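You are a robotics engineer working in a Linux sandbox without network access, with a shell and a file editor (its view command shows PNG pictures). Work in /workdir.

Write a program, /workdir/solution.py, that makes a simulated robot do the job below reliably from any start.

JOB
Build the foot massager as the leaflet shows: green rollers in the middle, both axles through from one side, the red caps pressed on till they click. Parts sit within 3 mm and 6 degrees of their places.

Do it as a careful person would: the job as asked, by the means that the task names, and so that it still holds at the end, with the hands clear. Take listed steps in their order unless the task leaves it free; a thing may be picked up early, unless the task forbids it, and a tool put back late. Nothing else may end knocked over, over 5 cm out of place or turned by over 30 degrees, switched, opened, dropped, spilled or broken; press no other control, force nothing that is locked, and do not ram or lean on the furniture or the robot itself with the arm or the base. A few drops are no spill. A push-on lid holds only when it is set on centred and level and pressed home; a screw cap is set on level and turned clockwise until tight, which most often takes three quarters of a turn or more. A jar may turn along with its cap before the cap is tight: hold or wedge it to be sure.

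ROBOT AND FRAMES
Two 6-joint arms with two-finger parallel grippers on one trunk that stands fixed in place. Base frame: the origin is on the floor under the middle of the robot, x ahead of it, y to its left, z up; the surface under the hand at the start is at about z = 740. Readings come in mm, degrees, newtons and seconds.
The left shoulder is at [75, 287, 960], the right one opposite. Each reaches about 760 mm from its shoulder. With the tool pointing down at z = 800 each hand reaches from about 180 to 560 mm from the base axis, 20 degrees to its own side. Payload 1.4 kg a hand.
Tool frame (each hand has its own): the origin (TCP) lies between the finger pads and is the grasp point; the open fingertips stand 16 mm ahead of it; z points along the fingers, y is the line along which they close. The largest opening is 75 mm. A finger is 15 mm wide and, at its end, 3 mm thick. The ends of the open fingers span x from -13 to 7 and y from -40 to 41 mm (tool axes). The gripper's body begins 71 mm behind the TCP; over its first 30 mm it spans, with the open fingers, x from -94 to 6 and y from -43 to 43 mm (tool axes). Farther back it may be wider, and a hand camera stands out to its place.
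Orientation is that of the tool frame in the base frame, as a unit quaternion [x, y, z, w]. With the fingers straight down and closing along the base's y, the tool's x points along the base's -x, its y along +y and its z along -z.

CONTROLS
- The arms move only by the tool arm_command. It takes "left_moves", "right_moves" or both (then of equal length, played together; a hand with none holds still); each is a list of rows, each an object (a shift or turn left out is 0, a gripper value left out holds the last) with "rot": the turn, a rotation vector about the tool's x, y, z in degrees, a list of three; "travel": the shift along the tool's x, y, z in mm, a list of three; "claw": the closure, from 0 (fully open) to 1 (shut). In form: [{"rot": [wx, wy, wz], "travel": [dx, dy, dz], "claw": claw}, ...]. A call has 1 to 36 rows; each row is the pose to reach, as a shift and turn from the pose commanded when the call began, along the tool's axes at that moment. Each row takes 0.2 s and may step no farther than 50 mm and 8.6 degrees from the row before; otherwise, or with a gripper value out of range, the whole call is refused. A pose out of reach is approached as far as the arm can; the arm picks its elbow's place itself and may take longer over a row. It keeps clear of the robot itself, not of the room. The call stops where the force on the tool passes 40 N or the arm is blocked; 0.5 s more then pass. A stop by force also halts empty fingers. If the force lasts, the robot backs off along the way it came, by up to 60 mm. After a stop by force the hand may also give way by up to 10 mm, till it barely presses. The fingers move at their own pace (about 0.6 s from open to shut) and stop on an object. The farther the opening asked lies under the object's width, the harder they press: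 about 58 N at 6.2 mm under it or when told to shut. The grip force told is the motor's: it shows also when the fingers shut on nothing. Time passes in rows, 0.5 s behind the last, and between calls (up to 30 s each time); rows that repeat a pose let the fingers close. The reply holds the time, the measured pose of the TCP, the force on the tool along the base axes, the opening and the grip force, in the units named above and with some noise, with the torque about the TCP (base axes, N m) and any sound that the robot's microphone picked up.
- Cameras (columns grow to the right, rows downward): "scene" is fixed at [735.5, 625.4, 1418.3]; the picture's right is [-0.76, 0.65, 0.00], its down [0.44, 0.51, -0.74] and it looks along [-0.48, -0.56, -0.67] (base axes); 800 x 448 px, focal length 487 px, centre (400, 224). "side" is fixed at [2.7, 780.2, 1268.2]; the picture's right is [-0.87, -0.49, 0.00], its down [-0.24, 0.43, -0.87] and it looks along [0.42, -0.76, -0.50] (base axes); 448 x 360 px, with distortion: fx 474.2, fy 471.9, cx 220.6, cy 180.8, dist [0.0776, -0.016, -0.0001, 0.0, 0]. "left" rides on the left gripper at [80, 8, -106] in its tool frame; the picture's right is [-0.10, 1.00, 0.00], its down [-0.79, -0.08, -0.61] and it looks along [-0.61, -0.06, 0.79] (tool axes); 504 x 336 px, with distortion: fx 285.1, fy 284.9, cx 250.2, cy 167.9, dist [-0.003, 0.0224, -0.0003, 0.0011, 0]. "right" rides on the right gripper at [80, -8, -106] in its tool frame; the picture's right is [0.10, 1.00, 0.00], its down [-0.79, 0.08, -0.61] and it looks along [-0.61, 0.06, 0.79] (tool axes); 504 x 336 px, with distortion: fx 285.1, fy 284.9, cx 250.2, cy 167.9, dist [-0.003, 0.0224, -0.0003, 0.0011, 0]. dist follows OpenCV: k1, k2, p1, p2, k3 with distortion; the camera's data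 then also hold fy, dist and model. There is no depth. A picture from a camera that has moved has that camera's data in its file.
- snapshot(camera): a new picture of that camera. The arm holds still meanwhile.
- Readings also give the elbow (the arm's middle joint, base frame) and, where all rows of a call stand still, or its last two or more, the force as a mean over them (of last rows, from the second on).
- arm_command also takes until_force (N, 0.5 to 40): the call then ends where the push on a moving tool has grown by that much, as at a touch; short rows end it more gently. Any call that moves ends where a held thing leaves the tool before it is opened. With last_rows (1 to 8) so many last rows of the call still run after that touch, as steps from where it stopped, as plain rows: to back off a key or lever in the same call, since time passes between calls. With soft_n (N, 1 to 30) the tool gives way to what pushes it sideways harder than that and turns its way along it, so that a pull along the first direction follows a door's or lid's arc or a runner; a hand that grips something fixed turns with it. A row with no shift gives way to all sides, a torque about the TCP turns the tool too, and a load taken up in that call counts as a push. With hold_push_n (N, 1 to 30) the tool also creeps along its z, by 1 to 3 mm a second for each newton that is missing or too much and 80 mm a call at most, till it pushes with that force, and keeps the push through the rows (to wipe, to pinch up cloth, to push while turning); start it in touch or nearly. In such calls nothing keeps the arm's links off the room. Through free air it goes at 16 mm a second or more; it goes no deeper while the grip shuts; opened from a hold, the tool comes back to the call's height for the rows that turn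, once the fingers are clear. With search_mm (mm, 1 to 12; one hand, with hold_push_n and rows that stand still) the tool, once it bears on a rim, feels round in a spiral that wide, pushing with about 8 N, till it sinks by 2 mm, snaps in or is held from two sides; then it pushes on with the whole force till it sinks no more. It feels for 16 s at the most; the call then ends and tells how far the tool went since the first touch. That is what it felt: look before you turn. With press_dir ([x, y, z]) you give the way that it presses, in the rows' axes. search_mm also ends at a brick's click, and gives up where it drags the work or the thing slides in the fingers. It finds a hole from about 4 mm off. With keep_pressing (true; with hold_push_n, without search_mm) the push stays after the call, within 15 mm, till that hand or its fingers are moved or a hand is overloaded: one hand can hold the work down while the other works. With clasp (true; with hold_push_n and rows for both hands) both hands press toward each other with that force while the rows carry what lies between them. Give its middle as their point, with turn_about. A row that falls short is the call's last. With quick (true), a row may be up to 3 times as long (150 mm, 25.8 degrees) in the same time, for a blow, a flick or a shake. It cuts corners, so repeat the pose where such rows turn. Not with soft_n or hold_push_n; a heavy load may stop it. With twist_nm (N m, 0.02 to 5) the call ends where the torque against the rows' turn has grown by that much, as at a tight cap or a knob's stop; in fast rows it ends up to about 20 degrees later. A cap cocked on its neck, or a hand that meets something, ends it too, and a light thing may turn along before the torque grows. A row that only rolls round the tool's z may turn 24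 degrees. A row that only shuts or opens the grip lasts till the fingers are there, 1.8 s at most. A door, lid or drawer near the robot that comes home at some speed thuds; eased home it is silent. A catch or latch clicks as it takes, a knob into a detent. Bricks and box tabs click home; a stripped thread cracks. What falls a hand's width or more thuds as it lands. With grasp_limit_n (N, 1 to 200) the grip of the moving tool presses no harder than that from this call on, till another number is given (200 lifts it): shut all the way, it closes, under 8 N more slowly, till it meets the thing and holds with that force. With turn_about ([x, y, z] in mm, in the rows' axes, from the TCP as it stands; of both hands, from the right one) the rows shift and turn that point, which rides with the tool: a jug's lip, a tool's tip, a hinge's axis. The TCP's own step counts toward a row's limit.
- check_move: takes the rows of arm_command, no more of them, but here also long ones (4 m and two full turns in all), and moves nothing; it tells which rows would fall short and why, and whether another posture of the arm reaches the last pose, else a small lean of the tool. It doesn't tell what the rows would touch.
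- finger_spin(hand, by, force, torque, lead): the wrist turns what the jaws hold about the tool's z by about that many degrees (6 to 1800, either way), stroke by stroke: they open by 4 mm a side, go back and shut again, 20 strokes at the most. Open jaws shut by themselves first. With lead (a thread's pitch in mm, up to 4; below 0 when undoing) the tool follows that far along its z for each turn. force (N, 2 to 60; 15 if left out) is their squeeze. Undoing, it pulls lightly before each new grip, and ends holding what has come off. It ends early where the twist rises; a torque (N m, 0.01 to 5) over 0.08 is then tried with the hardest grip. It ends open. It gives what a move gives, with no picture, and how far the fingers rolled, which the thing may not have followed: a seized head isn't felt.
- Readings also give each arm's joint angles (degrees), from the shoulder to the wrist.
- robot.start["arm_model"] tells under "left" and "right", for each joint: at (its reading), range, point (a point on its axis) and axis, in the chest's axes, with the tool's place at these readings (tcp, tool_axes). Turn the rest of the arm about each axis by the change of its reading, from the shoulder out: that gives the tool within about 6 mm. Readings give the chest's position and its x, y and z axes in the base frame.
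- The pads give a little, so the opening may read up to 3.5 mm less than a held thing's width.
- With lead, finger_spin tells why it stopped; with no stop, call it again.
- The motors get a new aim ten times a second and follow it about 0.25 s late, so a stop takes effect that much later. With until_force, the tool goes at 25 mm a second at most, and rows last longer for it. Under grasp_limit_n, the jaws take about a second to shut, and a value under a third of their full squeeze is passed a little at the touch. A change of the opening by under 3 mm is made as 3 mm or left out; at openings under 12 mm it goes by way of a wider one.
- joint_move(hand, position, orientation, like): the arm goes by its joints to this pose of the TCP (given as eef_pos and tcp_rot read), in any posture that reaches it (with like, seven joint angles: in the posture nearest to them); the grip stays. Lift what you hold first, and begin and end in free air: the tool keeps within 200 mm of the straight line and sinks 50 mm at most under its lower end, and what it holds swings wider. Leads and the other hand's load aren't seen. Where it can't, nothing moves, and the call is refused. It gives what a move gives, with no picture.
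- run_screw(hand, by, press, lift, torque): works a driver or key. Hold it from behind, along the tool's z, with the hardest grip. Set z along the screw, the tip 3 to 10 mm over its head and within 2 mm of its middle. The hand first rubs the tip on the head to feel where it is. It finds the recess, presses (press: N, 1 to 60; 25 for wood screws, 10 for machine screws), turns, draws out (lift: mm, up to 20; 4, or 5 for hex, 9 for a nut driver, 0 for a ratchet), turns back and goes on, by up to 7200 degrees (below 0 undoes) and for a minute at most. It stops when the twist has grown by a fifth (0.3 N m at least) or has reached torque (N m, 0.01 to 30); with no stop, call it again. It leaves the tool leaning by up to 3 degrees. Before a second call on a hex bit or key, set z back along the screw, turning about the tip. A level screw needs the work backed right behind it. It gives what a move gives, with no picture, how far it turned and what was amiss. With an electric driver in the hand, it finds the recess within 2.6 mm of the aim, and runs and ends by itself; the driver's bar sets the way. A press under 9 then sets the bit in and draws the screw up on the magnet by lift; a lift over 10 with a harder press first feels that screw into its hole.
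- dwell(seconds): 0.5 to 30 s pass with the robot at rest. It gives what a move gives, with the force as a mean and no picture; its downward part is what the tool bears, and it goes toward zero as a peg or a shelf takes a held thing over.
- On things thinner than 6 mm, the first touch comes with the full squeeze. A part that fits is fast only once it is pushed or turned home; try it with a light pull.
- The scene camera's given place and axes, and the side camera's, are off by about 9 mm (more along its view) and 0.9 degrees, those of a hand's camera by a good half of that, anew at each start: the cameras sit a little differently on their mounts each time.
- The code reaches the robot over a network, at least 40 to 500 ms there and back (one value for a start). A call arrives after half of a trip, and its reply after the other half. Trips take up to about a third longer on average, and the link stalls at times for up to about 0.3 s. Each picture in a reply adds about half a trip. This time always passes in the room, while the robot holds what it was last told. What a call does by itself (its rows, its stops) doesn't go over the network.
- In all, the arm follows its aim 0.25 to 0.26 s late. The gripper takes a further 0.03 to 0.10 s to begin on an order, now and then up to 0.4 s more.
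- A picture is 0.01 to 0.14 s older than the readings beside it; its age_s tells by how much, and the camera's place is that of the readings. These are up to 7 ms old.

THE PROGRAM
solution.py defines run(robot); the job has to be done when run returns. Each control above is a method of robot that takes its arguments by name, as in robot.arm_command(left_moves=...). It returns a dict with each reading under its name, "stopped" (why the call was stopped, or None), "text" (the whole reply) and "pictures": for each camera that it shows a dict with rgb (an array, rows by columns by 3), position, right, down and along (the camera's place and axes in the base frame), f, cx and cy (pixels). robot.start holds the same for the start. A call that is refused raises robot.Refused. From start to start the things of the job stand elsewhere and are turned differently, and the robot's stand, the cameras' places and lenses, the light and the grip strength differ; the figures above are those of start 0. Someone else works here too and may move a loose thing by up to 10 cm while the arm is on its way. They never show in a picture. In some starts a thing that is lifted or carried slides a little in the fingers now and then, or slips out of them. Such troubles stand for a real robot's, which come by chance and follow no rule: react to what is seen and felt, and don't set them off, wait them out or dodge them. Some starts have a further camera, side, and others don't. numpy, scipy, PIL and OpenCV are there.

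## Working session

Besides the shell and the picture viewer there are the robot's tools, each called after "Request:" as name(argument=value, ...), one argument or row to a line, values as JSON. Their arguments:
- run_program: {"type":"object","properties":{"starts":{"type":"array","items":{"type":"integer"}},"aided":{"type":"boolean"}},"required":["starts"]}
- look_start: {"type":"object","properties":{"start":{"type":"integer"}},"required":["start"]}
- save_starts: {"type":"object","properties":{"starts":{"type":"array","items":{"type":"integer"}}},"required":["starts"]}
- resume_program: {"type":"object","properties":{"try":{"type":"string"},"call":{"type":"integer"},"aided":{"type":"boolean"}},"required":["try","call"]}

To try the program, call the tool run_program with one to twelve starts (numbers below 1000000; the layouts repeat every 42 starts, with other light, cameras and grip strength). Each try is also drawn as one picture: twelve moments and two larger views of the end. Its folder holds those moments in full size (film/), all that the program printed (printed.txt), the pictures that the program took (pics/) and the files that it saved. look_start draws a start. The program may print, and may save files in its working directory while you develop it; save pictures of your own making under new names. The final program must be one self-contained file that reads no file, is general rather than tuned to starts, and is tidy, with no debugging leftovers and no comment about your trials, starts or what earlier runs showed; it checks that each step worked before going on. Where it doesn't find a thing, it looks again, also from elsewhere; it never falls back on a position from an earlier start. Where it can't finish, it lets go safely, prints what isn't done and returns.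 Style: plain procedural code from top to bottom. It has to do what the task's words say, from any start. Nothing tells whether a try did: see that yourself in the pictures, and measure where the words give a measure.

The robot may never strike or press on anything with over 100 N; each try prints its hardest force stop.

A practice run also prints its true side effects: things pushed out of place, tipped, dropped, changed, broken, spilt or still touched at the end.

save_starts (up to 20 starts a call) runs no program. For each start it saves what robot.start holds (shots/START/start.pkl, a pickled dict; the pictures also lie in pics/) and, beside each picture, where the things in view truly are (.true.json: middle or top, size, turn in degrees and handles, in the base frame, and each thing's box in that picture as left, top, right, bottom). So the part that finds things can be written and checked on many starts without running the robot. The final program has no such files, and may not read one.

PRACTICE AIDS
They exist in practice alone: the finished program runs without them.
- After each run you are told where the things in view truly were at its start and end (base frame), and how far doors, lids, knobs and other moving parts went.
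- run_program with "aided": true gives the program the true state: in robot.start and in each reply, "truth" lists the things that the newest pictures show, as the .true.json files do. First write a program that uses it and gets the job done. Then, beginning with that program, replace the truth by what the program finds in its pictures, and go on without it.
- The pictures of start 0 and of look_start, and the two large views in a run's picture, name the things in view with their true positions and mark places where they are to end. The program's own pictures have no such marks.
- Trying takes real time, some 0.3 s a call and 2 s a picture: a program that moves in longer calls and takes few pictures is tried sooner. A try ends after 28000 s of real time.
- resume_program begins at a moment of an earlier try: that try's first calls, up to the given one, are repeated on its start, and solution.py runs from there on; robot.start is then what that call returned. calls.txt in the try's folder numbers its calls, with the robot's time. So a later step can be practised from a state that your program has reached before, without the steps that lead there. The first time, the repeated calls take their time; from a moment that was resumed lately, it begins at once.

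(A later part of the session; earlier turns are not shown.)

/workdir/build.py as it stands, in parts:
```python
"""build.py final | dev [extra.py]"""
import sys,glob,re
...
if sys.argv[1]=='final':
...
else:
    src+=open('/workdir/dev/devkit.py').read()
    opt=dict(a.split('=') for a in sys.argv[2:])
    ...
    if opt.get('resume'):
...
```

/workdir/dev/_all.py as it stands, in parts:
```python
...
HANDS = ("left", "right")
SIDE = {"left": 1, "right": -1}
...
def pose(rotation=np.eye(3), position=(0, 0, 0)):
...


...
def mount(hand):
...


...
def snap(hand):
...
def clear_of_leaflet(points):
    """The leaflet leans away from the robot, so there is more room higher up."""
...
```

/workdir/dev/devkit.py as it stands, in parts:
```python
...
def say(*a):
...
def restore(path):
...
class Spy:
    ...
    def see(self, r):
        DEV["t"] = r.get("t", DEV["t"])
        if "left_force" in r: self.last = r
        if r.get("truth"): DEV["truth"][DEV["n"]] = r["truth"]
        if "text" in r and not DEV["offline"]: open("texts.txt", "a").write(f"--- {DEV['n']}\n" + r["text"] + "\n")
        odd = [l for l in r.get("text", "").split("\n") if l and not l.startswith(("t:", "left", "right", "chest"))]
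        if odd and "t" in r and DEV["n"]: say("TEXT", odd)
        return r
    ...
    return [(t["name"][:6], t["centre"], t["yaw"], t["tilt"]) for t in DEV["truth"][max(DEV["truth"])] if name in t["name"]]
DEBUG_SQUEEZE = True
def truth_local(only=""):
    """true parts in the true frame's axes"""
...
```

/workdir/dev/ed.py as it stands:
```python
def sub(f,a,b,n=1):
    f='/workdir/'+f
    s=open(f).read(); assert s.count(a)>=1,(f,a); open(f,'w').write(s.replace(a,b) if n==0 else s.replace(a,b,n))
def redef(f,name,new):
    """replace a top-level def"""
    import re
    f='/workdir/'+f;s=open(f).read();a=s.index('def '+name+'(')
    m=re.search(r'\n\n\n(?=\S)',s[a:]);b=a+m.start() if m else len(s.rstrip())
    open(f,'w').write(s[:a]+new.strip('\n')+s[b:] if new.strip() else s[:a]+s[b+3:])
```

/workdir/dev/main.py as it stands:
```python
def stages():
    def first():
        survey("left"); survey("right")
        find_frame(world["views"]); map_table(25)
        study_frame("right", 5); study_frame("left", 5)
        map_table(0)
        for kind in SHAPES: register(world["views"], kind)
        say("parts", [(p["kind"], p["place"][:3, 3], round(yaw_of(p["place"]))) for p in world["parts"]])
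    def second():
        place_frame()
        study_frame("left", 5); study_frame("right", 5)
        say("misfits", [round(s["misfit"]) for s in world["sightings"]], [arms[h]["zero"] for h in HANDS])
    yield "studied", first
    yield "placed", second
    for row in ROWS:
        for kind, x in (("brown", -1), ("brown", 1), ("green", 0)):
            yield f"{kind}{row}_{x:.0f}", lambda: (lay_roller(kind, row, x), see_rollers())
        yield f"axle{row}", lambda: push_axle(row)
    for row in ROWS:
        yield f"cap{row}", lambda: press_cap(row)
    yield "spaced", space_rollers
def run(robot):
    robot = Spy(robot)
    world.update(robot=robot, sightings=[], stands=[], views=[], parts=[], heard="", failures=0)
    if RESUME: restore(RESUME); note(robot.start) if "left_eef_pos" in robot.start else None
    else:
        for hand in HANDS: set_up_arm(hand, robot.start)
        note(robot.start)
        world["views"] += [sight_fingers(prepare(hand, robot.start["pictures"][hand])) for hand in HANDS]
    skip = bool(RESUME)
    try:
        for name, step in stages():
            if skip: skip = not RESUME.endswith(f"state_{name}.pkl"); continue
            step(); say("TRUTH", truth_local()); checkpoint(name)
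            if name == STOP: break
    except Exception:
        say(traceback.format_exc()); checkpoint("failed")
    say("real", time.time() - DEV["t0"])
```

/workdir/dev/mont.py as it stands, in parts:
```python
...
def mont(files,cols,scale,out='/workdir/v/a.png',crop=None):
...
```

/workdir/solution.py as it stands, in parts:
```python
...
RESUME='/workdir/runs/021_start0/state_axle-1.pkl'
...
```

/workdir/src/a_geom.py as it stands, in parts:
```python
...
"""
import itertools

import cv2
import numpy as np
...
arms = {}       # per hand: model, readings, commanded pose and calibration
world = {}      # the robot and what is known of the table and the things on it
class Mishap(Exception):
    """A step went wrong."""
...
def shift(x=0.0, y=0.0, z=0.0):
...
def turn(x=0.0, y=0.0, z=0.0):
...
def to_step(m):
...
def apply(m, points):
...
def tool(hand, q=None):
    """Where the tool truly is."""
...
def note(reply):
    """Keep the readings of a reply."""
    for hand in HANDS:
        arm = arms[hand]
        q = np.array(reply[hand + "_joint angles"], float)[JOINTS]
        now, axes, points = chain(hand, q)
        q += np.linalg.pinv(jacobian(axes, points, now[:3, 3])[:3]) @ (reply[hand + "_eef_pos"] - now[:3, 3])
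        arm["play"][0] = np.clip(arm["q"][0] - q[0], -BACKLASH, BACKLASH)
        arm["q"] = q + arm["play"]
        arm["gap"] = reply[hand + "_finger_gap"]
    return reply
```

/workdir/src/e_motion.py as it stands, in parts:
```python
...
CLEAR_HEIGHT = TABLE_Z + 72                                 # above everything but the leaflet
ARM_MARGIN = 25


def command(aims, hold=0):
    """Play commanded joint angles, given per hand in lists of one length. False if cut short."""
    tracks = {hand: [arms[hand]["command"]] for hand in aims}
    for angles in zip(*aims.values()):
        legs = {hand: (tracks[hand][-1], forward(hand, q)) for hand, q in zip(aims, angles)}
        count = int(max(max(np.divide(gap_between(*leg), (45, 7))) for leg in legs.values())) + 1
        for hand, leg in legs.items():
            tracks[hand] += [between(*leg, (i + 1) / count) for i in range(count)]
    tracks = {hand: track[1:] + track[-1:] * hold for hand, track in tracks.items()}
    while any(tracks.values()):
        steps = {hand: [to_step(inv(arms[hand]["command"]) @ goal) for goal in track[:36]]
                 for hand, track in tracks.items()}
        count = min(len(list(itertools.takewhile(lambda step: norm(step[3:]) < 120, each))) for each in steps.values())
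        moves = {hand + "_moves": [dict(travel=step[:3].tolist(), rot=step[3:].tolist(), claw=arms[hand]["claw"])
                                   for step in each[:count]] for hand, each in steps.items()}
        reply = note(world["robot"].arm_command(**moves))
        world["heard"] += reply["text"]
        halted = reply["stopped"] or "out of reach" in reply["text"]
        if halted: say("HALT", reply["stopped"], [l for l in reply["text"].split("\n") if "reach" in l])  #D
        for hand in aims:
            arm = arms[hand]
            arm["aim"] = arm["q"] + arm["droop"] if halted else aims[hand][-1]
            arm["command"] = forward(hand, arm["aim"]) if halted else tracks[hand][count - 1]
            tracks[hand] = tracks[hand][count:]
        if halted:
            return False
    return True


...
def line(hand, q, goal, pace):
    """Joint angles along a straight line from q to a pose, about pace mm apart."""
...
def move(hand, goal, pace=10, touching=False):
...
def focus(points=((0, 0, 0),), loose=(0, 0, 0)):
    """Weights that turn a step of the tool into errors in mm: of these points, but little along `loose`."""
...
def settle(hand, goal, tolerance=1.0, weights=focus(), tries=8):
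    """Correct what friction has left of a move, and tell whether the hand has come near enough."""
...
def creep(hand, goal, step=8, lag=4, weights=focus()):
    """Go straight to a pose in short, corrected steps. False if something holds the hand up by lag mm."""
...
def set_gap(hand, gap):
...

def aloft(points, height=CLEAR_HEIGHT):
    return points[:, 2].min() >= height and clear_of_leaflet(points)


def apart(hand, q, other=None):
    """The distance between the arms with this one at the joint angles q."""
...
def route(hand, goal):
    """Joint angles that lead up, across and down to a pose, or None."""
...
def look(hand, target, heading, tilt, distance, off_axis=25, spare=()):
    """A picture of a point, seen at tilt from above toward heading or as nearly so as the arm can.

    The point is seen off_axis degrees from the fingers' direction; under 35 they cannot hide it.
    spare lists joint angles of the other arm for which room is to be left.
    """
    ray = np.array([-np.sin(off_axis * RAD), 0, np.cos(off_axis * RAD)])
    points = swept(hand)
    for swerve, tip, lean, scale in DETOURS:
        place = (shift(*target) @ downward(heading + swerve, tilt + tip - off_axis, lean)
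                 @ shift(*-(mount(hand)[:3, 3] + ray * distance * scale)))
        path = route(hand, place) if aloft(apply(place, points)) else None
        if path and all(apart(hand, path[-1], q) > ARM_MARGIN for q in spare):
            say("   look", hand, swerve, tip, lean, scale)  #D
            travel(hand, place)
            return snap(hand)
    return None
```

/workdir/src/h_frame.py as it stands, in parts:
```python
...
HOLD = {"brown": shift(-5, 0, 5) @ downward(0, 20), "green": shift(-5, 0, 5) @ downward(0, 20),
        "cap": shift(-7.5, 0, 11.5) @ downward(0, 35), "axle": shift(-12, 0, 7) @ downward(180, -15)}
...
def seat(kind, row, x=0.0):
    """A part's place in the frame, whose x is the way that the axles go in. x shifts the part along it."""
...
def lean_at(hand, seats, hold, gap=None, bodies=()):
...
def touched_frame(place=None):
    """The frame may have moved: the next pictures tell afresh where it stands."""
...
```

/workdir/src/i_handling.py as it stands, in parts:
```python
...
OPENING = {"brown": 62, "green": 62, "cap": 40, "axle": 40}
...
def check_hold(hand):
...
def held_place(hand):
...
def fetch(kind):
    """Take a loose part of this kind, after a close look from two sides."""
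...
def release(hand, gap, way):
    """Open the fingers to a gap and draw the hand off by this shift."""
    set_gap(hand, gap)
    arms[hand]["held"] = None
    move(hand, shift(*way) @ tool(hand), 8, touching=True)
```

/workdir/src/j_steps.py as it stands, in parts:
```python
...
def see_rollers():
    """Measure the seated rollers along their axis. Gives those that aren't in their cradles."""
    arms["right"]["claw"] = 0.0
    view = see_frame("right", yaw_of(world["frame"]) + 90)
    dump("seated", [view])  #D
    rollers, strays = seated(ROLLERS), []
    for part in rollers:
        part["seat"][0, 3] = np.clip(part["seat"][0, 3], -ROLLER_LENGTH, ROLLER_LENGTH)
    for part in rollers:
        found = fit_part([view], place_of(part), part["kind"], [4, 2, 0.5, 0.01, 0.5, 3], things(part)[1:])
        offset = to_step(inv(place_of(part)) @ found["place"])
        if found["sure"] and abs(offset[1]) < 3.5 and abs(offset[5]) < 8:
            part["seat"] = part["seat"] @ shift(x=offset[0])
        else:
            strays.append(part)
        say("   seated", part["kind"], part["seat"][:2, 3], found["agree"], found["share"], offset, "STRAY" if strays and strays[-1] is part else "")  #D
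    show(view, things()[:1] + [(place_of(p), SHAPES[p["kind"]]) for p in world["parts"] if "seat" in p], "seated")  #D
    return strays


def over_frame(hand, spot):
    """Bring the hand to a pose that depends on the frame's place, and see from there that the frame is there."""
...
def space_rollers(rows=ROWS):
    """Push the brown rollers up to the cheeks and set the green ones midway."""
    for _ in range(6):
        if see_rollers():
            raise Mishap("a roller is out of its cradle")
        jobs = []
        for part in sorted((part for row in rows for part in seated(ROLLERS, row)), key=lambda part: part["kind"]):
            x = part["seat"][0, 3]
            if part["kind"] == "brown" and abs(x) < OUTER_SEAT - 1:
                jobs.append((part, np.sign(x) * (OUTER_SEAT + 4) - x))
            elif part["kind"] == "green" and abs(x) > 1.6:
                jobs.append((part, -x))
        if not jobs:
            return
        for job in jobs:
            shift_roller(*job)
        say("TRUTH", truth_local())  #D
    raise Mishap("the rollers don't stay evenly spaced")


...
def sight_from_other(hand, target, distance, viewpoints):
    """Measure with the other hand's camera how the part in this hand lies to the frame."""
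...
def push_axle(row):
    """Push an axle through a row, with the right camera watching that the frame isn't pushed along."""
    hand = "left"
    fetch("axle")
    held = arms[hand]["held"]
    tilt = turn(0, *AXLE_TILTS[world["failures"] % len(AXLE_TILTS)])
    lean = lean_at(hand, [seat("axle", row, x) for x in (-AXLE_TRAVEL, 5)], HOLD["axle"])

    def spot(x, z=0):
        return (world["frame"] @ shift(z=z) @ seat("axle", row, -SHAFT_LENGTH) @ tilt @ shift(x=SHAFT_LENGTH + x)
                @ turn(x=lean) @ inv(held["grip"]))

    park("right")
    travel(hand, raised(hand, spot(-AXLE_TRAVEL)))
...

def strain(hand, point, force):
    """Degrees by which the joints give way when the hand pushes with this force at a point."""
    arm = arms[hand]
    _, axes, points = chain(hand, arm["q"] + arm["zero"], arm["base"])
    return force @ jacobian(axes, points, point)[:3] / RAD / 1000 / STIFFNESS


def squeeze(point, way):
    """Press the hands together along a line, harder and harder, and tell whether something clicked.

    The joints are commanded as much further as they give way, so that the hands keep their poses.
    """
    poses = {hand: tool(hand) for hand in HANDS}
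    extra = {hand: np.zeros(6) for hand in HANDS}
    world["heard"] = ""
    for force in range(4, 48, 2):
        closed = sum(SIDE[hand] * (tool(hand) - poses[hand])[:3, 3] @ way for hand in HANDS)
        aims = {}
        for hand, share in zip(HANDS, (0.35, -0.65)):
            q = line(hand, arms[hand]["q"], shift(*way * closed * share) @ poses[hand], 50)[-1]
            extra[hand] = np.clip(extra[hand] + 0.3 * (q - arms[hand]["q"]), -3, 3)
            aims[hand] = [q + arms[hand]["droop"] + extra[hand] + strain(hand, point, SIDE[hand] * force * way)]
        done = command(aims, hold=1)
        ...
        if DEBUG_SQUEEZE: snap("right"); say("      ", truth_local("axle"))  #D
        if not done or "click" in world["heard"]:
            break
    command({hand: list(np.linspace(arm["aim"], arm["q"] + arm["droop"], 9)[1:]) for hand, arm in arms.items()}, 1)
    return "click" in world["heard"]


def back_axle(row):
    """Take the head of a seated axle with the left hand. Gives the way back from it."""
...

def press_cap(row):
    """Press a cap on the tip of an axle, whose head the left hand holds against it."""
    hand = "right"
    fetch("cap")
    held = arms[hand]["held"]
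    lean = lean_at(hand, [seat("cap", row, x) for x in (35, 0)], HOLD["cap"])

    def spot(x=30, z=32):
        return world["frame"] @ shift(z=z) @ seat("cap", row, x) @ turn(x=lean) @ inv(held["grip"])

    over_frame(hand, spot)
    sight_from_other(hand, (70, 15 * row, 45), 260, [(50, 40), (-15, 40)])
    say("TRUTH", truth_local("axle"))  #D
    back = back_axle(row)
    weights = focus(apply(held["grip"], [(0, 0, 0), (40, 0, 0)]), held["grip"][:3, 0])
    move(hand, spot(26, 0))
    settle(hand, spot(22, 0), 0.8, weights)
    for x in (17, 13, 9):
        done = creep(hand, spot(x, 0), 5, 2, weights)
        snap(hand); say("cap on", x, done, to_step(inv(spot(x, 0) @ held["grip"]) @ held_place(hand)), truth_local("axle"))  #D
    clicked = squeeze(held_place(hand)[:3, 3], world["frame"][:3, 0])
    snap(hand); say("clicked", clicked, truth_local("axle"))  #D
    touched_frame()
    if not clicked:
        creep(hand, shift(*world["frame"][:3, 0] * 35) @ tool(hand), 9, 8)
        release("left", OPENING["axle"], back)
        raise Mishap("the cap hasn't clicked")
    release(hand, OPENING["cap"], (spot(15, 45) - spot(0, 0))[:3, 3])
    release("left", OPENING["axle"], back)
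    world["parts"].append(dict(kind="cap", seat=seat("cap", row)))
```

View /workdir/v/a.png

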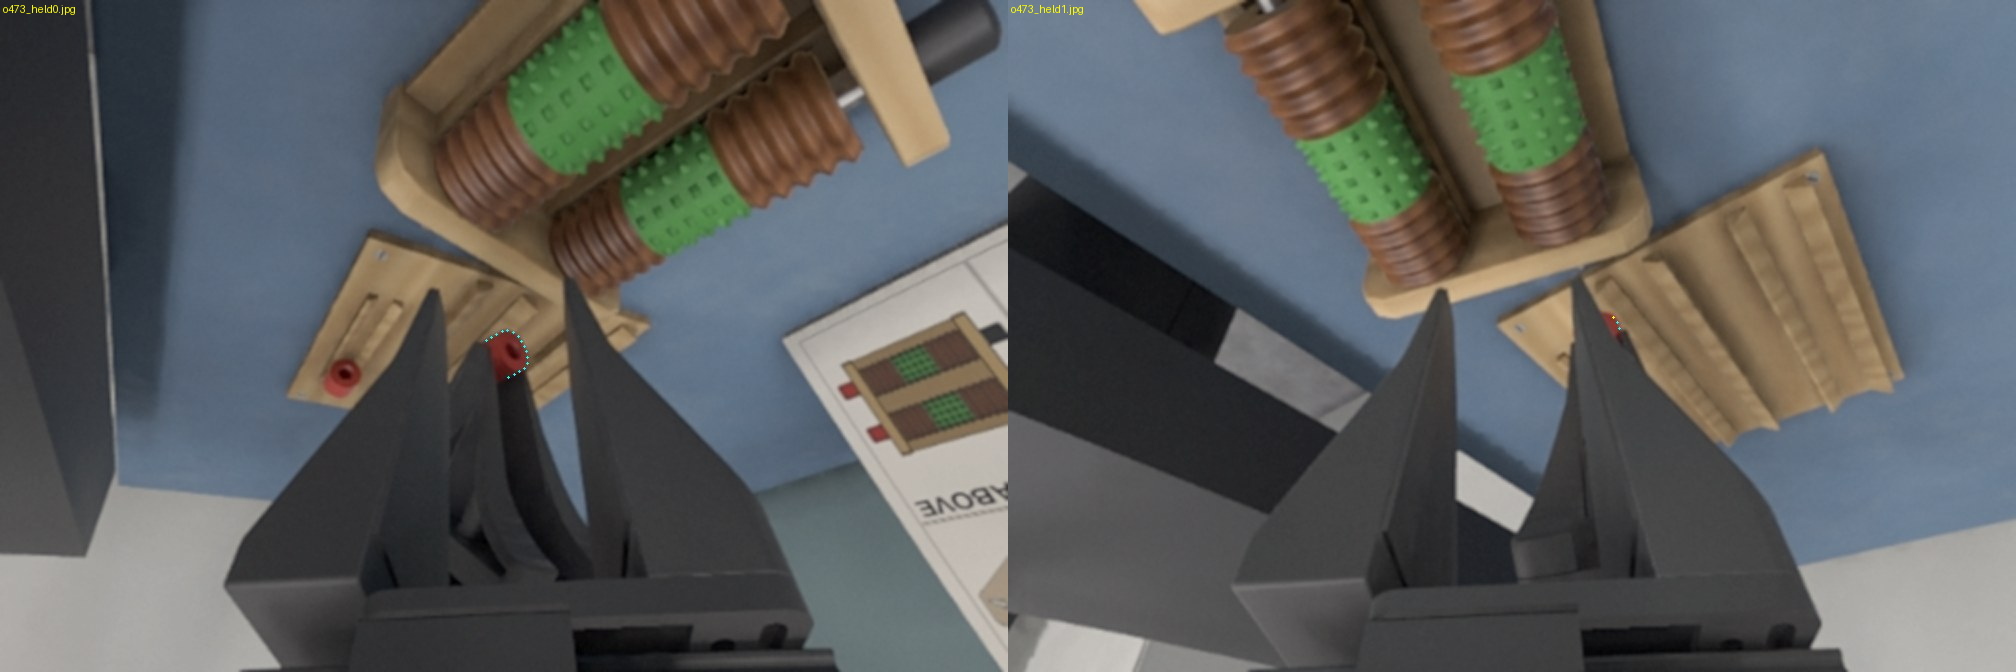

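```bash
cd /workdir; cat > /tmp/e1.py <<'EOF'
import sys; sys.path.insert(0,'/workdir/dev')
from ed import *
sub('src/a_geom.py','''        arm["gap"] = reply[hand + "_finger_gap"]
    return reply''','''        arm["gap"] = reply[hand + "_finger_gap"]
    for heard in re.findall("heard:.*", reply.get("text", "")):
        world["sounds"] += re.findall("snap|click|pop", heard)
    return reply''')
sub('src/a_geom.py','import itertools\n','import itertools\nimport re\n')
sub('src/e_motion.py','        world["heard"] += reply["text"]\n','')
sub('src/j_steps.py','''    """Press the hands together along a line, harder and harder, and tell whether something clicked.
''','''    """Press the hands together along a line, harder and harder, until something clicks.
''')
sub('src/j_steps.py','    world["heard"] = ""\n','')
sub('src/j_steps.py','if not done or "click" in world["heard"]:','if not done or clicked():')
sub('src/j_steps.py','''    return "click" in world["heard"]
''','')
sub('src/j_steps.py','''def squeeze(point''','''def clicked():
    """Whether the cap was heard to snap on, and not to pop off since."""
    return world["sounds"][-1:] in (["snap"], ["click"])


def squeeze(point''')
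redef('src/j_steps.py','press_cap','''
def press_cap(row):
    """Press a cap on the tip of an axle, whose head the left hand holds against it."""
    hand = "right"
    fetch("cap")
    held = arms[hand]["held"]
    lean = lean_at(hand, [seat("cap", row, x) for x in (35, 0)], HOLD["cap"])

    def spot(x=30, z=32):
        return world["frame"] @ shift(z=z) @ seat("cap", row, x) @ turn(x=lean) @ inv(held["grip"])

    over_frame(hand, spot)
    sight_from_other(hand, (100, 25 * row, 55), 270, [(80, 45), (30, 40)])
    say("TRUTH", truth_local("axle"), "thought", apply(inv(world["frame"]), held_place(hand)[:3, 3]))  #D
    back = back_axle(row)
    weights = focus(apply(held["grip"], [(0, 0, 0), (40, 0, 0)]), held["grip"][:3, 0])
    move(hand, spot(26, 0))
    settle(hand, spot(22, 0), 0.8, weights)
    for x in (17, 13, 9):
        done = creep(hand, spot(x, 0), 5, 2, weights)
        if DEBUG_SQUEEZE: snap(hand); say("cap on", x, done, to_step(inv(spot(x, 0) @ held["grip"]) @ held_place(hand)), truth_local("axle"))  #D
    world["sounds"] = []
    squeeze(held_place(hand)[:3, 3], world["frame"][:3, 0])
    touched_frame()
    if not clicked():
        creep(hand, shift(*world["frame"][:3, 0] * 35) @ tool(hand), 9, 8)
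        release("left", OPENING["axle"], back)
        raise Mishap("the cap hasn't clicked")
    set_gap(hand, OPENING["cap"])
    release("left", OPENING["axle"], back)
    release(hand, OPENING["cap"], (spot(15, 45) - spot(0, 0))[:3, 3])
    world["parts"].append(dict(kind="cap", seat=seat("cap", row)))
''')
sub('src/i_handling.py','''    move(hand, shift(*way) @ tool(hand), 8, touching=True)
''','''    move(hand, shift(*way) @ tool(hand), 8, touching=True)
    arms[hand]["claw"] = 0.0
''')
sub('src/j_steps.py','''    arms["right"]["claw"] = 0.0
    view = see_frame''','''    view = see_frame''')
sub('dev/main.py','heard=""','sounds=[]')
sub('dev/main.py','if RESUME: restore(RESUME);','if RESUME: restore(RESUME); world.setdefault("sounds", []); arms["left"]["claw"] = 0.0;')
sub('dev/devkit.py','DEBUG_SQUEEZE = True','DEBUG_SQUEEZE = False')
sub('dev/devkit.py','("t:", "left", "right", "chest")','("t:", "left", "right", "chest", "stops so far")')
EOF
python3 /tmp/e1.py && python3 build.py dev resume=021:axle-1
```

```text
/workdir/runs/021_start0/state_axle-1.pkl call 449
1833 lines
```

Request:
resume_program(
  try="021_start0",
  call=449,
  aided=true,
)

```text
start 0: the program ran to its end; ended at 841 s after 78 calls; force stops 0; side effects: fr cap1 is still touched; picture: runs/024_start0/film.png
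truly, at the start (base frame, mm): massager frame middle [426.0, 309.0, 767.0], turned 79.0 degrees; ribbed roller middle [426.0, -170.0, 772.0], turned 65.0 degrees; studded roller middle [426.0, -310.0, 772.0], turned -96.0 degrees; ribbed roller middle [351.0, -240.0, 772.0], turned -145.0 degrees; ribbed roller middle [351.0, -310.0, 772.0], turned -158.0 degrees; studded roller middle [351.0, -170.0, 772.0], turned -12.0 degrees; ribbed roller middle [426.0, -240.0, 772.0], turned -96.0 degrees; steel axle middle [254.0, 271.0, 760.0], turned 0.0 degrees; steel axle middle [308.0, 271.0, 760.0], turned 0.0 degrees; axle cap middle [291.0, -211.0, 761.0], turned 90.0 degrees; axle cap middle [291.0, -271.0, 761.0], turned 90.0 degrees; leaflet middle [659.0, 95.0, 873.0], turned -93.0 degrees
truly, at the end (base frame, mm): massager frame middle [335.0, -7.0, 767.0], turned 74.0 degrees; ribbed roller middle [377.0, 18.0, 774.0], turned -16.0 degrees; studded roller middle [302.0, -1.0, 774.0], turned -16.0 degrees; ribbed roller middle [355.0, -57.0, 774.0], turned -16.0 degrees; ribbed roller middle [291.0, -38.0, 774.0], turned -16.0 degrees; studded roller middle [366.0, -19.0, 774.0], turned -16.0 degrees; ribbed roller middle [313.0, 37.0, 774.0], turned -16.0 degrees; steel axle middle [304.0, 5.0, 775.0], turned -16.0 degrees; steel axle middle [367.0, -14.0, 775.0], turned -16.0 degrees; axle cap middle [342.0, -100.0, 775.0], turned 163.0 degrees; axle cap middle [271.0, -109.0, 805.0], turned -147.0 degrees; leaflet middle [659.0, 95.0, 873.0], turned -93.0 degrees
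```

```bash
cd /workdir; ./lg | cut -c1-230
```

```text
/workdir/runs/024_start0/
[451 721s]    look right 0 0 0 1
[455 729s] close look cap 81 0.99 2 [-0.2 -7.2 -0.  -0.  -0.1 -0.1]
[455 729s]    hollow 67.42169 66.92227
[460 736s]    settle right [2.2 0.9]
[461 737s] shut right 21.10
[461 737s] grasped [-0.2  0.9 -0.5  0.4 -0.1 -0.2]
[465 744s] frame seen right 122 0.94 [ 0.8  0.2  1.2  0.2  0.2 -0. ]
[465 744s]    look left -20 12 0 1
[467 748s]    look left 0 12 0 1
[469 751s] frame seen left 56 0.77 [-0.4  0.3  0.8 -0.1 -0.2 -0.1]
[469 751s] frame not in view
[469 751s] held seen 0 1 14 0.93 1 [ 0.5 -0.3  0.8  0.  -0.2  0. ]
[469 751s] TRUTH frame [335.0, -6.0, 767.0] 254.0 stee[ -1.8 -33.8  35. ] stee[-2.1 32.7 35. ] axle[117.5  32.7  65. ] thought [116.3  32.2  66.7]
[471 756s] frame seen left 137 0.95 [-0.2 -1.2 -0.2  0.1 -0.3 -0.3]
[471 756s] head 41 1.00 [-1.3  0.1  0.   0.  -0.  -0. ]
[476 762s]    settle left [2.9 2.9 2.3 2.  0.6]
[480 766s]    settle left [2.3 1.2]
[481 767s] shut left 20.70
[485 772s]    settle right [2.9 3.4 4.4 0.8]
[488 775s]    settle right [2.5 1. ]
[491 778s] squeeze 4 True [ 0.7  0.3  1.2 -0.  -0.2  0. ] [-5.1  1.   2.8  0.3  1.1  0.6] 0.00 [1.1, 2.0, -0.1] [-3.2, -2.0, -2.2]
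[492 779s] squeeze 6 True [ 1.4 -0.2  1.3  0.1 -0.2 -0.1] [-9.4  1.   3.6  0.4  0.9  0.4] 5.60 [1.3, 5.5, -0.4] [-3.1, -4.3, -3.3]
[493 780s] squeeze 8 True [ 2.7 -0.1  1.3  0.2 -0.1 -0.1] [-10.3   1.    3.5   0.4   0.3   0.1] 10.60 [3.2, 7.4, 0.6] [-4.3, -6.0, -0.4]
[494 781s] squeeze 10 True [ 3.6 -0.4  0.2  0.3  0.2 -0.2] [-10.7   1.3   3.6   0.6   0.    0.1] 12.94 [2.0, 10.5, 0.9] [-3.4, -8.1, -1.4]
[495 782s] squeeze 12 True [ 3.8  0.1 -1.3  0.4  0.8 -0.2] [-11.    1.4   2.6   0.6  -0.3   0. ] 14.37 [5.0, 10.7, 0.5] [-4.8, -9.3, -0.4]
[496 784s] squeeze 14 True [ 4.4 -0.4 -1.3  0.3  0.8 -0.2] [-11.2   1.6   3.    0.5  -0.3   0. ] 14.94 [0.3, 13.5, 0.6] [-4.6, -10.0, -1.0]
[497 785s] squeeze 16 True [ 5.1  0.4 -1.1  0.4  0.7 -0.1] [-11.6   2.    3.3   0.6  -0.3  -0.1] 15.84 [4.2, 13.9, 1.7] [-6.2, -13.7, -0.9]
[498 786s] squeeze 18 True [ 5.6  0.3 -0.9  0.4  0.7 -0.2] [-12.1   2.2   3.2   0.4  -0.4  -0.2] 16.94 [2.1, 16.8, 0.5] [-5.8, -14.5, 0.8]
[499 787s] squeeze 20 True [ 6.4  0.1 -0.9  0.3  0.8 -0.3] [-12.7   1.9   3.4   0.3  -0.4  -0.3] 17.89 [1.5, 17.6, 0.3] [-6.3, -15.8, 0.0]
[500 788s] TEXT ['heard: snap']
[500 788s] squeeze 22 True [ 7.   0.5 -1.   0.3  0.8 -0.3] [-13.5   2.2   3.4   0.4  -0.3  -0.2] 19.27 [6.1, 18.7, 1.2] [-6.8, -18.7, 2.8]
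[506 798s] TRUTH frame [335.0, -7.0, 767.0] 254.0 ribb[-35.6  33.5  34. ] stud[  3.3 -33.4  34. ] ribb[42.6 33.  34. ] ribb[ 41.9 -33.8  34. ] stud[ 3.  33.1 34. ] ribb[-36.2 -33.3  34. ] st
[508 805s]    look right 0 0 0 1
[512 815s] close look cap 82 0.96 2 [-1.2 -6.1  0.   0.   0.   0.6]
[512 815s]    hollow 73.810715 74.30943
[518 822s]    settle right [1.5 1.2 0.9]
[519 824s] shut right 21.10
[519 824s] grasped [ 0.5  0.5  0.   0.2  0.  -0.1]
[523 831s] frame seen right 142 0.99 [ 0.5 -0.3  1.2  0.1  0.1 -0.4]
[523 831s]    look left 0 12 0 1.17
[525 836s]    look left 0 12 -15 1
[527 841s] frame seen left 54 0.96 [ 0.6  0.9  0.6 -0.1 -0.5  0.1]
[527 841s] frame not in view
[527 841s] held seen 0 1 8 0.89 0 [ 0.6 -0.  -0.   0.  -0.2  0. ]
[527 841s] held seen 4 1 8 0.89 0 [ 0.9 -0.2  0.2  0.   3.4  0. ]
[527 841s] held seen -4 1 7 0.78 0 [ 0.3  0.1  0.  -0.  -3.9  0. ]
[527 841s] held seen 8 1 8 0.73 0 [ 0.9 -0.2 -0.3  0.   7.   0. ]
[527 841s] held seen -8 1 7 0.88 0 [ 0.1  0.2  0.4  0.  -7.9 -0. ]
[527 841s] held seen 12 1 0 0.00 0 [-2.6  0.  -1.2 -0.  12.   0. ]
[527 841s] held seen -12 1 7 0.64 0 [ -0.1   0.4   0.    0.  -11.7  -0. ]
[527 841s] held seen 17 1 0 0.00 0 [-3.7 -0.  -1.6  0.  17.  -0. ]
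[527 841s] held seen -17 1 7 0.58 0 [ -0.4   0.6  -0.1   0.  -16.4  -0. ]
[527 841s] held seen 22 1 0 0.00 0 [-4.8  0.  -1.8  0.  22.   0. ]
[527 841s] held seen 28 1 0 0.00 0 [-6.2  0.  -2.   0.  28.  -0. ]
[527 841s] held seen 34 1 0 0.00 0 [-7.7  0.  -2.  -0.  34.  -0. ]
[527 841s] Traceback (most recent call last):
  File "solution.py", line 1829, in run
    step(); say("TRUTH", truth_local()); checkpoint(name)
  File "solution.py", line 1815, in <lambda>
    yield f"cap{row}", lambda: press_cap(row)
  File "solution.py", line 1693, in press_cap
    sight_from_other(hand, (100, 25 * row, 55), 270, [(80, 45), (30, 40)])
  File "solution.py", line 1572, in sight_from_other
    sight_held(hand, views)
  File "solution.py", line 1380, in sight_held
    raise Mishap("the " + held["kind"] + " part is not to be seen in the hand")
<run_path>.Mishap: the cap part is not to be seen in the hand

[527 841s] real 176.59
```

```bash
cd /workdir; ls runs/024*/*.jpg runs/024*/pics; python3 -c "
import sys; sys.path.insert(0,'dev')
from mont import mont; import glob
mont(sorted(glob.glob('runs/024*/o469*.jpg')+glob.glob('runs/024*/o527*.jpg')),2,0.8)"
```

```text
runs/024_start0/o455_look0.jpg
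runs/024_start0/o455_look1.jpg
runs/024_start0/o469_held0.jpg
runs/024_start0/o469_noframe.jpg
runs/024_start0/o471_head.jpg
runs/024_start0/o512_look0.jpg
runs/024_start0/o512_look1.jpg
runs/024_start0/o527_held0.jpg
runs/024_start0/o527_noframe.jpg

runs/024_start0/pics:
507_right.json
507_right.png
509_right.json
509_right.png
519_right.json
519_right.png
521_left.json
521_left.png
524_left.json
524_left.png
526_left.json
526_left.png
566_right.json
566_right.png
568_right.json
568_right.png
579_right.json
579_right.png
582_left.json
582_left.png
584_left.json
584_left.png
```

View /workdir/v/a.png

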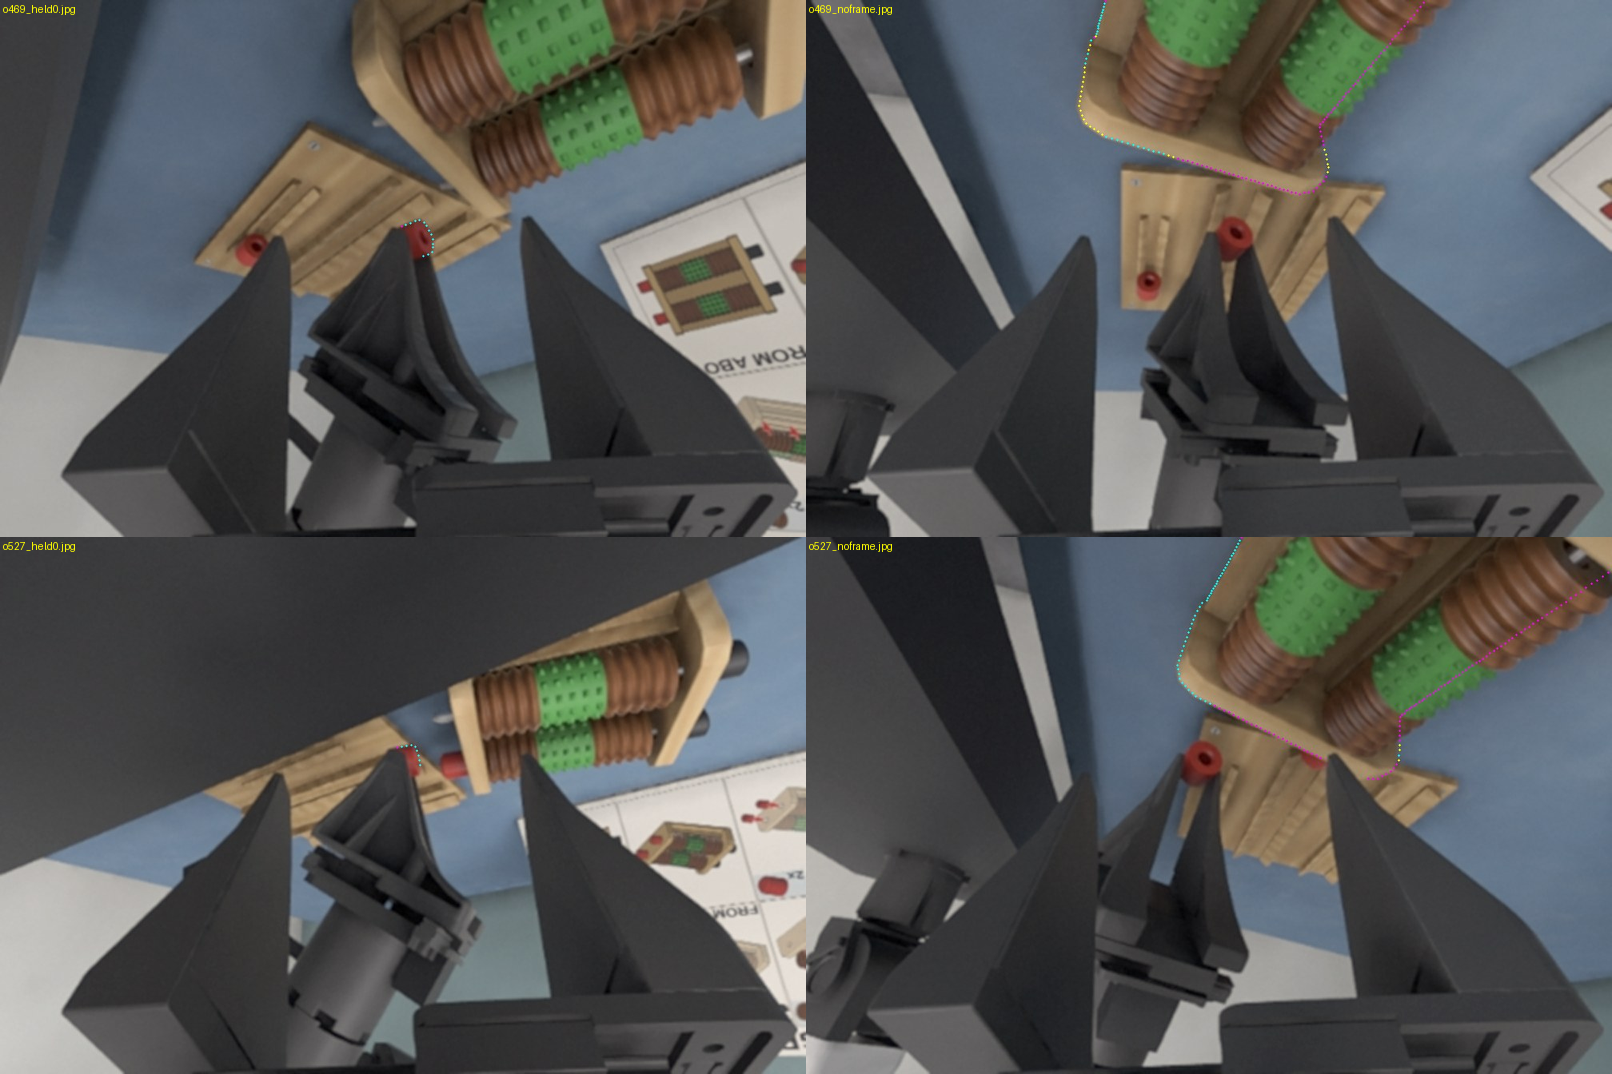

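```bash
cd /workdir; ls runs/024*/film; python3 -c "
import sys; sys.path.insert(0,'dev')
from mont import mont; import glob
f=sorted(glob.glob('runs/024*/film/*'))
mont(['shots/0/pics/000_scene.png','shots/0/pics/000_side.png',f[-1],f[-2]],2,1.2)"; cat runs/024*/pics/582_left.json
```

```text
00_712s.png
01_712s.png
02_751s.png
03_751s.png
04_751s.png
05_791s.png
06_791s.png
07_837s.png
08_837s.png
09_837s.png
10_841s.png
11_841s.png
{"position": [37.9, 17.3, 977.6], "right": [0.5792, 0.8151, -0.0047], "down": [0.3541, -0.2464, 0.9022], "along": [0.7342, -0.5243, -0.4313], "f": 285.1, "cx": 250.2, "cy": 167.9, "fy": 284.9, "dist": [-0.003, 0.0224, -0.0003, 0.0011, 0], "model": "radial", "age_s": 0.026}
```

View /workdir/v/a.png

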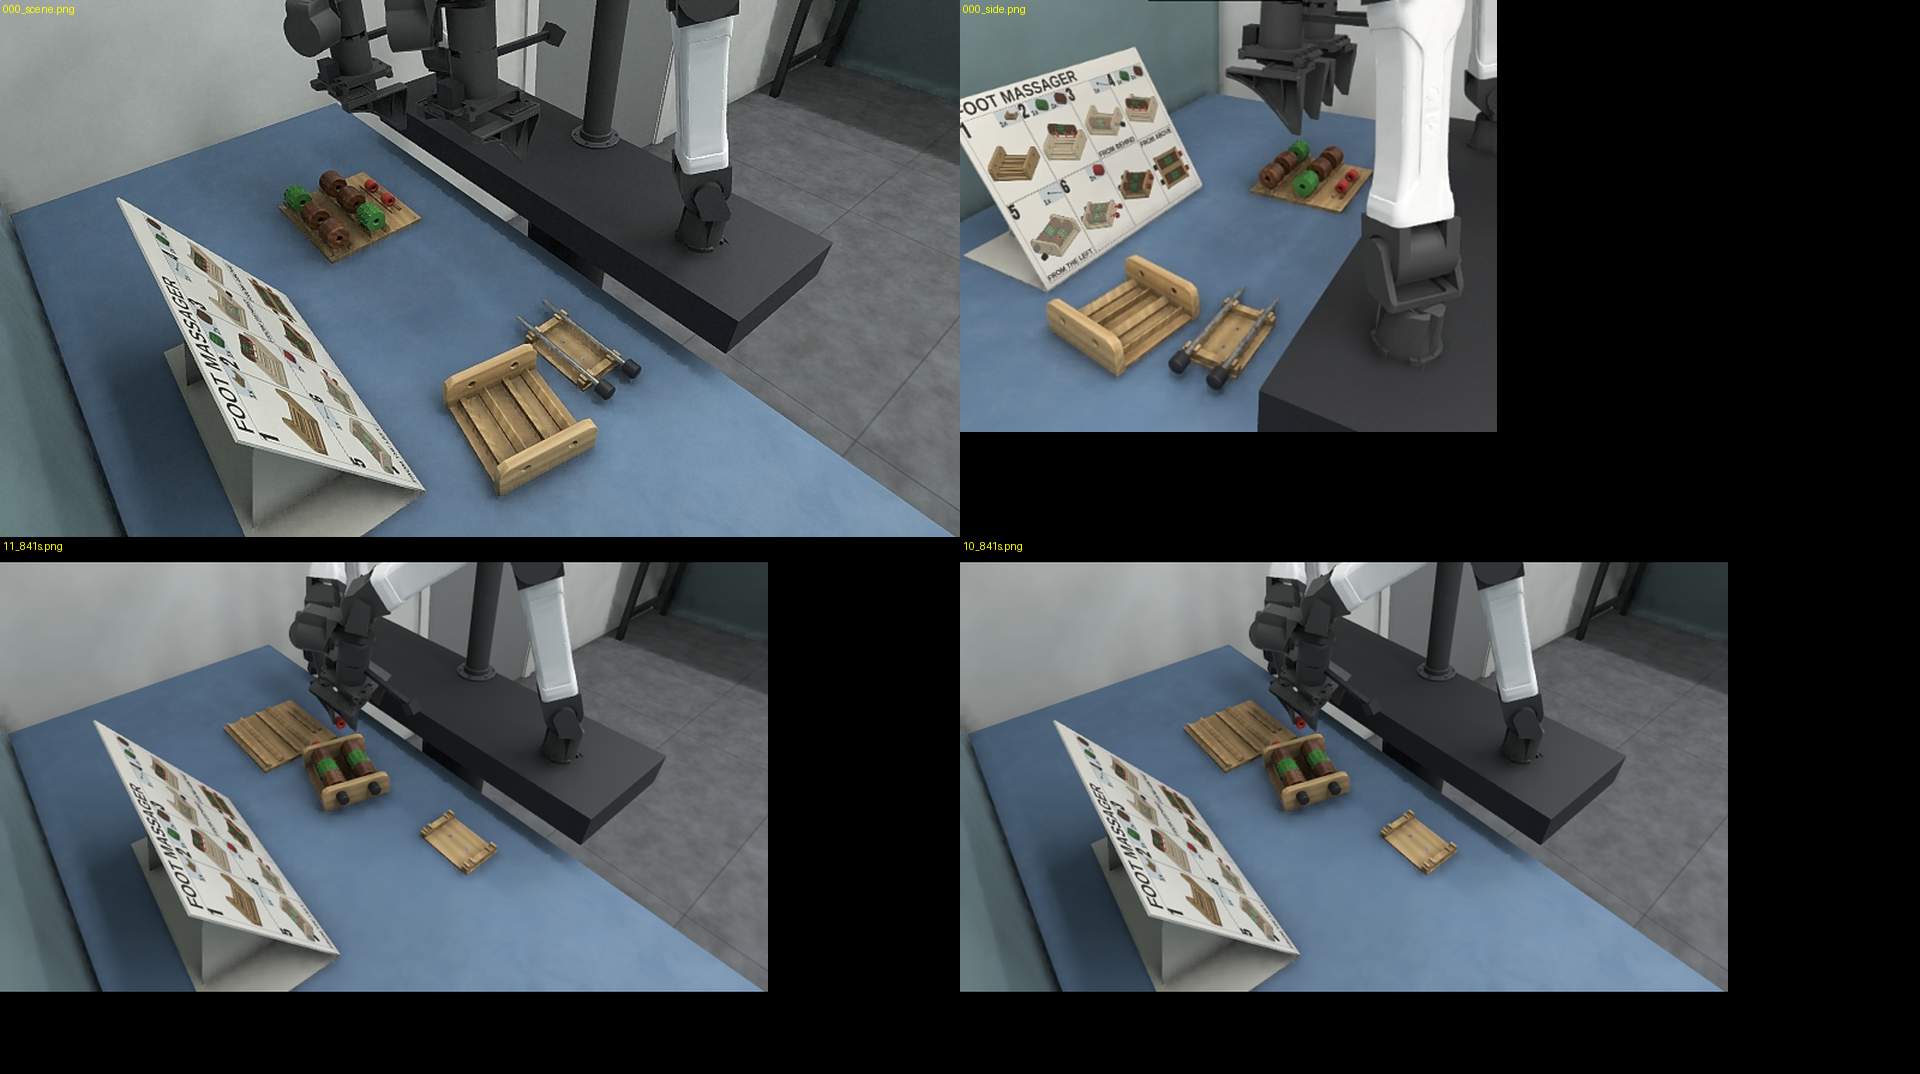

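```bash
cd /workdir; cat > /tmp/e2.py <<'EOF'
import sys; sys.path.insert(0,'/workdir/dev')
from ed import *
sub('src/e_motion.py','ARM_MARGIN = 25\n','ARM_MARGIN = 25\nSLAB_FRONT, SLAB_TOP = 175, 900                             # of the slab that carries the arms\n')
redef('src/e_motion.py','aloft','''
def aloft(points, height=CLEAR_HEIGHT):
    at_slab = (points[:, 0] < SLAB_FRONT) & (points[:, 2] < SLAB_TOP)
    return points[:, 2].min() >= height and not at_slab.any() and clear_of_leaflet(points)
''')
sub('src/e_motion.py','''        path = route(hand, place) if aloft(apply(place, points)) else None
''','''        in_front = (place @ mount(hand))[0, 3] > SLAB_FRONT - 35
        path = route(hand, place) if in_front and aloft(apply(place, points)) else None
''')
redef('src/j_steps.py','squeeze','''
def squeeze(point, way, distance):
    """Press the hands together along a line, harder and harder, until something clicks.

    They have this distance to go freely. The joints are commanded as much further as they give
    way, so that the hands keep their poses.
    """
    poses = {hand: tool(hand) for hand in HANDS}
    extra = {hand: np.zeros(6) for hand in HANDS}
    world["sounds"] = []
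    for force in range(4, 48, 2):
        closed = sum(SIDE[hand] * (tool(hand) - poses[hand])[:3, 3] @ way for hand in HANDS)
        if force > 12 and closed < distance - 3:
            break
        aims = {}
        for hand, share in zip(HANDS, (0.35, -0.65)):
            q = line(hand, arms[hand]["q"], shift(*way * closed * share) @ poses[hand], 50)[-1]
            extra[hand] = np.clip(extra[hand] + 0.3 * (q - arms[hand]["q"]), -3, 3)
            aims[hand] = [q + arms[hand]["droop"] + extra[hand] + strain(hand, point, SIDE[hand] * force * way)]
        done = command(aims, hold=1)
        say("squeeze", force, done, *[to_step(inv(world["frame"]) @ tool(h) @ inv(poses[h]) @ shift(*point) @ pose(world["frame"][:3, :3])) - np.r_[apply(inv(world["frame"]), point), 0, 0, 0] for h in HANDS], closed - distance, world["robot"].last["left_force"], world["robot"].last["right_force"])  #D
        if DEBUG_SQUEEZE: snap("right"); say("      ", truth_local("axle"))  #D
        if not done or clicked():
            break
    command({hand: list(np.linspace(arm["aim"], arm["q"] + arm["droop"], 9)[1:]) for hand, arm in arms.items()}, 1)
''')
redef('src/j_steps.py','press_cap','''
def press_cap(row):
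    """Press a cap on the tip of an axle, whose head the left hand holds against it."""
    hand = "right"
    fetch("cap")
    held = arms[hand]["held"]
    aside = shift(0, *CAP_OFFSETS[world["misses"] % len(CAP_OFFSETS)])
    lean = lean_at(hand, [seat("cap", row, x) for x in (35, 0)], HOLD["cap"])

    def spot(x=30, z=32):
        return world["frame"] @ aside @ shift(z=z) @ seat("cap", row, x) @ turn(x=lean) @ inv(held["grip"])

    over_frame(hand, spot)
    sight_from_other(hand, (70, 15 * row, 45), 260, [(50, 40), (-15, 40)])
    say("TRUTH", truth_local("axle"), "thought", apply(inv(world["frame"]), held_place(hand)[:3, 3]))  #D
    back = back_axle(row)
    check_hold(hand)
    way = world["frame"][:3, 0]
    weights = focus(apply(held["grip"], [(0, 0, 0), (40, 0, 0)]), held["grip"][:3, 0])
    move(hand, spot(26, 0))
    settle(hand, spot(22, 0), 0.8, weights)
    for x in (17, 13, 9):
        if not creep(hand, spot(x, 0), 5, 2, weights):
            break
    squeeze(held_place(hand)[:3, 3], way, (tool(hand) - spot(0, 0))[:3, 3] @ way)
    touched_frame()
    if not clicked():
        world["misses"] += 1
        creep(hand, shift(*way * 35) @ tool(hand), 9, 8)
        release("left", OPENING["axle"], back)
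        raise Mishap("the cap hasn't clicked")
    set_gap(hand, OPENING["cap"])
    release("left", OPENING["axle"], back)
    release(hand, OPENING["cap"], (spot(15, 45) - spot(0, 0))[:3, 3])
    world["parts"].append(dict(kind="cap", seat=seat("cap", row)))
''')
sub('src/j_steps.py','''def strain(hand''','''CAP_OFFSETS = ((0, 0), (0, -2), (0, 2), (2, 0), (-2, 0))


def strain(hand''')
sub('src/j_steps.py','AXLE_TILTS[world["failures"] % len','AXLE_TILTS[world["misses"] % len')
sub('src/j_steps.py','''            say("TRUTH", truth_local())  #D
            touched_frame(world''','''            say("TRUTH", truth_local())  #D
            world["misses"] += 1
            touched_frame(world''')
sub('dev/main.py','failures=0','misses=0')
sub('dev/main.py','world.setdefault("sounds", []);','world.setdefault("sounds", []); world["misses"] = 0;')
EOF
python3 /tmp/e2.py && python3 build.py dev resume=024:cap1; cat runs/024*/calls.txt | sed -n 500,510p
```

```text
/workdir/runs/024_start0/state_cap1.pkl call 506
1847 lines
500 787.9 s arm_command
501 790.3 s arm_command
502 791.4 s arm_command
503 792.4 s arm_command
504 794.9 s arm_command
505 795.7 s arm_command
506 797.9 s arm_command
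507 803.9 s arm_command
508 804.7 s arm_command
509 809.2 s arm_command
510 809.4 s snapshot
```

Request:
resume_program(
  try="024_start0",
  call=506,
  aided=true,
)

```text
start 0: the program ran to its end; ended at 983 s after 127 calls; force stops 0; side effects: none; picture: runs/025_start0/film.png
truly, at the start (base frame, mm): massager frame middle [426.0, 309.0, 767.0], turned 79.0 degrees; ribbed roller middle [426.0, -170.0, 772.0], turned 65.0 degrees; studded roller middle [426.0, -310.0, 772.0], turned -96.0 degrees; ribbed roller middle [351.0, -240.0, 772.0], turned -145.0 degrees; ribbed roller middle [351.0, -310.0, 772.0], turned -158.0 degrees; studded roller middle [351.0, -170.0, 772.0], turned -12.0 degrees; ribbed roller middle [426.0, -240.0, 772.0], turned -96.0 degrees; steel axle middle [254.0, 271.0, 760.0], turned 0.0 degrees; steel axle middle [308.0, 271.0, 760.0], turned 0.0 degrees; axle cap middle [291.0, -211.0, 761.0], turned 90.0 degrees; axle cap middle [291.0, -271.0, 761.0], turned 90.0 degrees; leaflet middle [659.0, 95.0, 873.0], turned -93.0 degrees
truly, at the end (base frame, mm): massager frame middle [334.0, -9.0, 767.0], turned 74.0 degrees; ribbed roller middle [378.0, 23.0, 774.0], turned -16.0 degrees; studded roller middle [302.0, 0.0, 774.0], turned -16.0 degrees; ribbed roller middle [354.0, -58.0, 774.0], turned -16.0 degrees; ribbed roller middle [290.0, -40.0, 774.0], turned -16.0 degrees; studded roller middle [366.0, -18.0, 774.0], turned -16.0 degrees; ribbed roller middle [314.0, 41.0, 774.0], turned -16.0 degrees; steel axle middle [303.0, 3.0, 775.0], turned -16.0 degrees; steel axle middle [366.0, -16.0, 775.0], turned -16.0 degrees; axle cap middle [341.0, -101.0, 775.0], turned 163.0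 degrees; axle cap middle [278.0, -83.0, 775.0], turned 163.0 degrees; leaflet middle [659.0, 95.0, 873.0], turned -93.0 degrees
```

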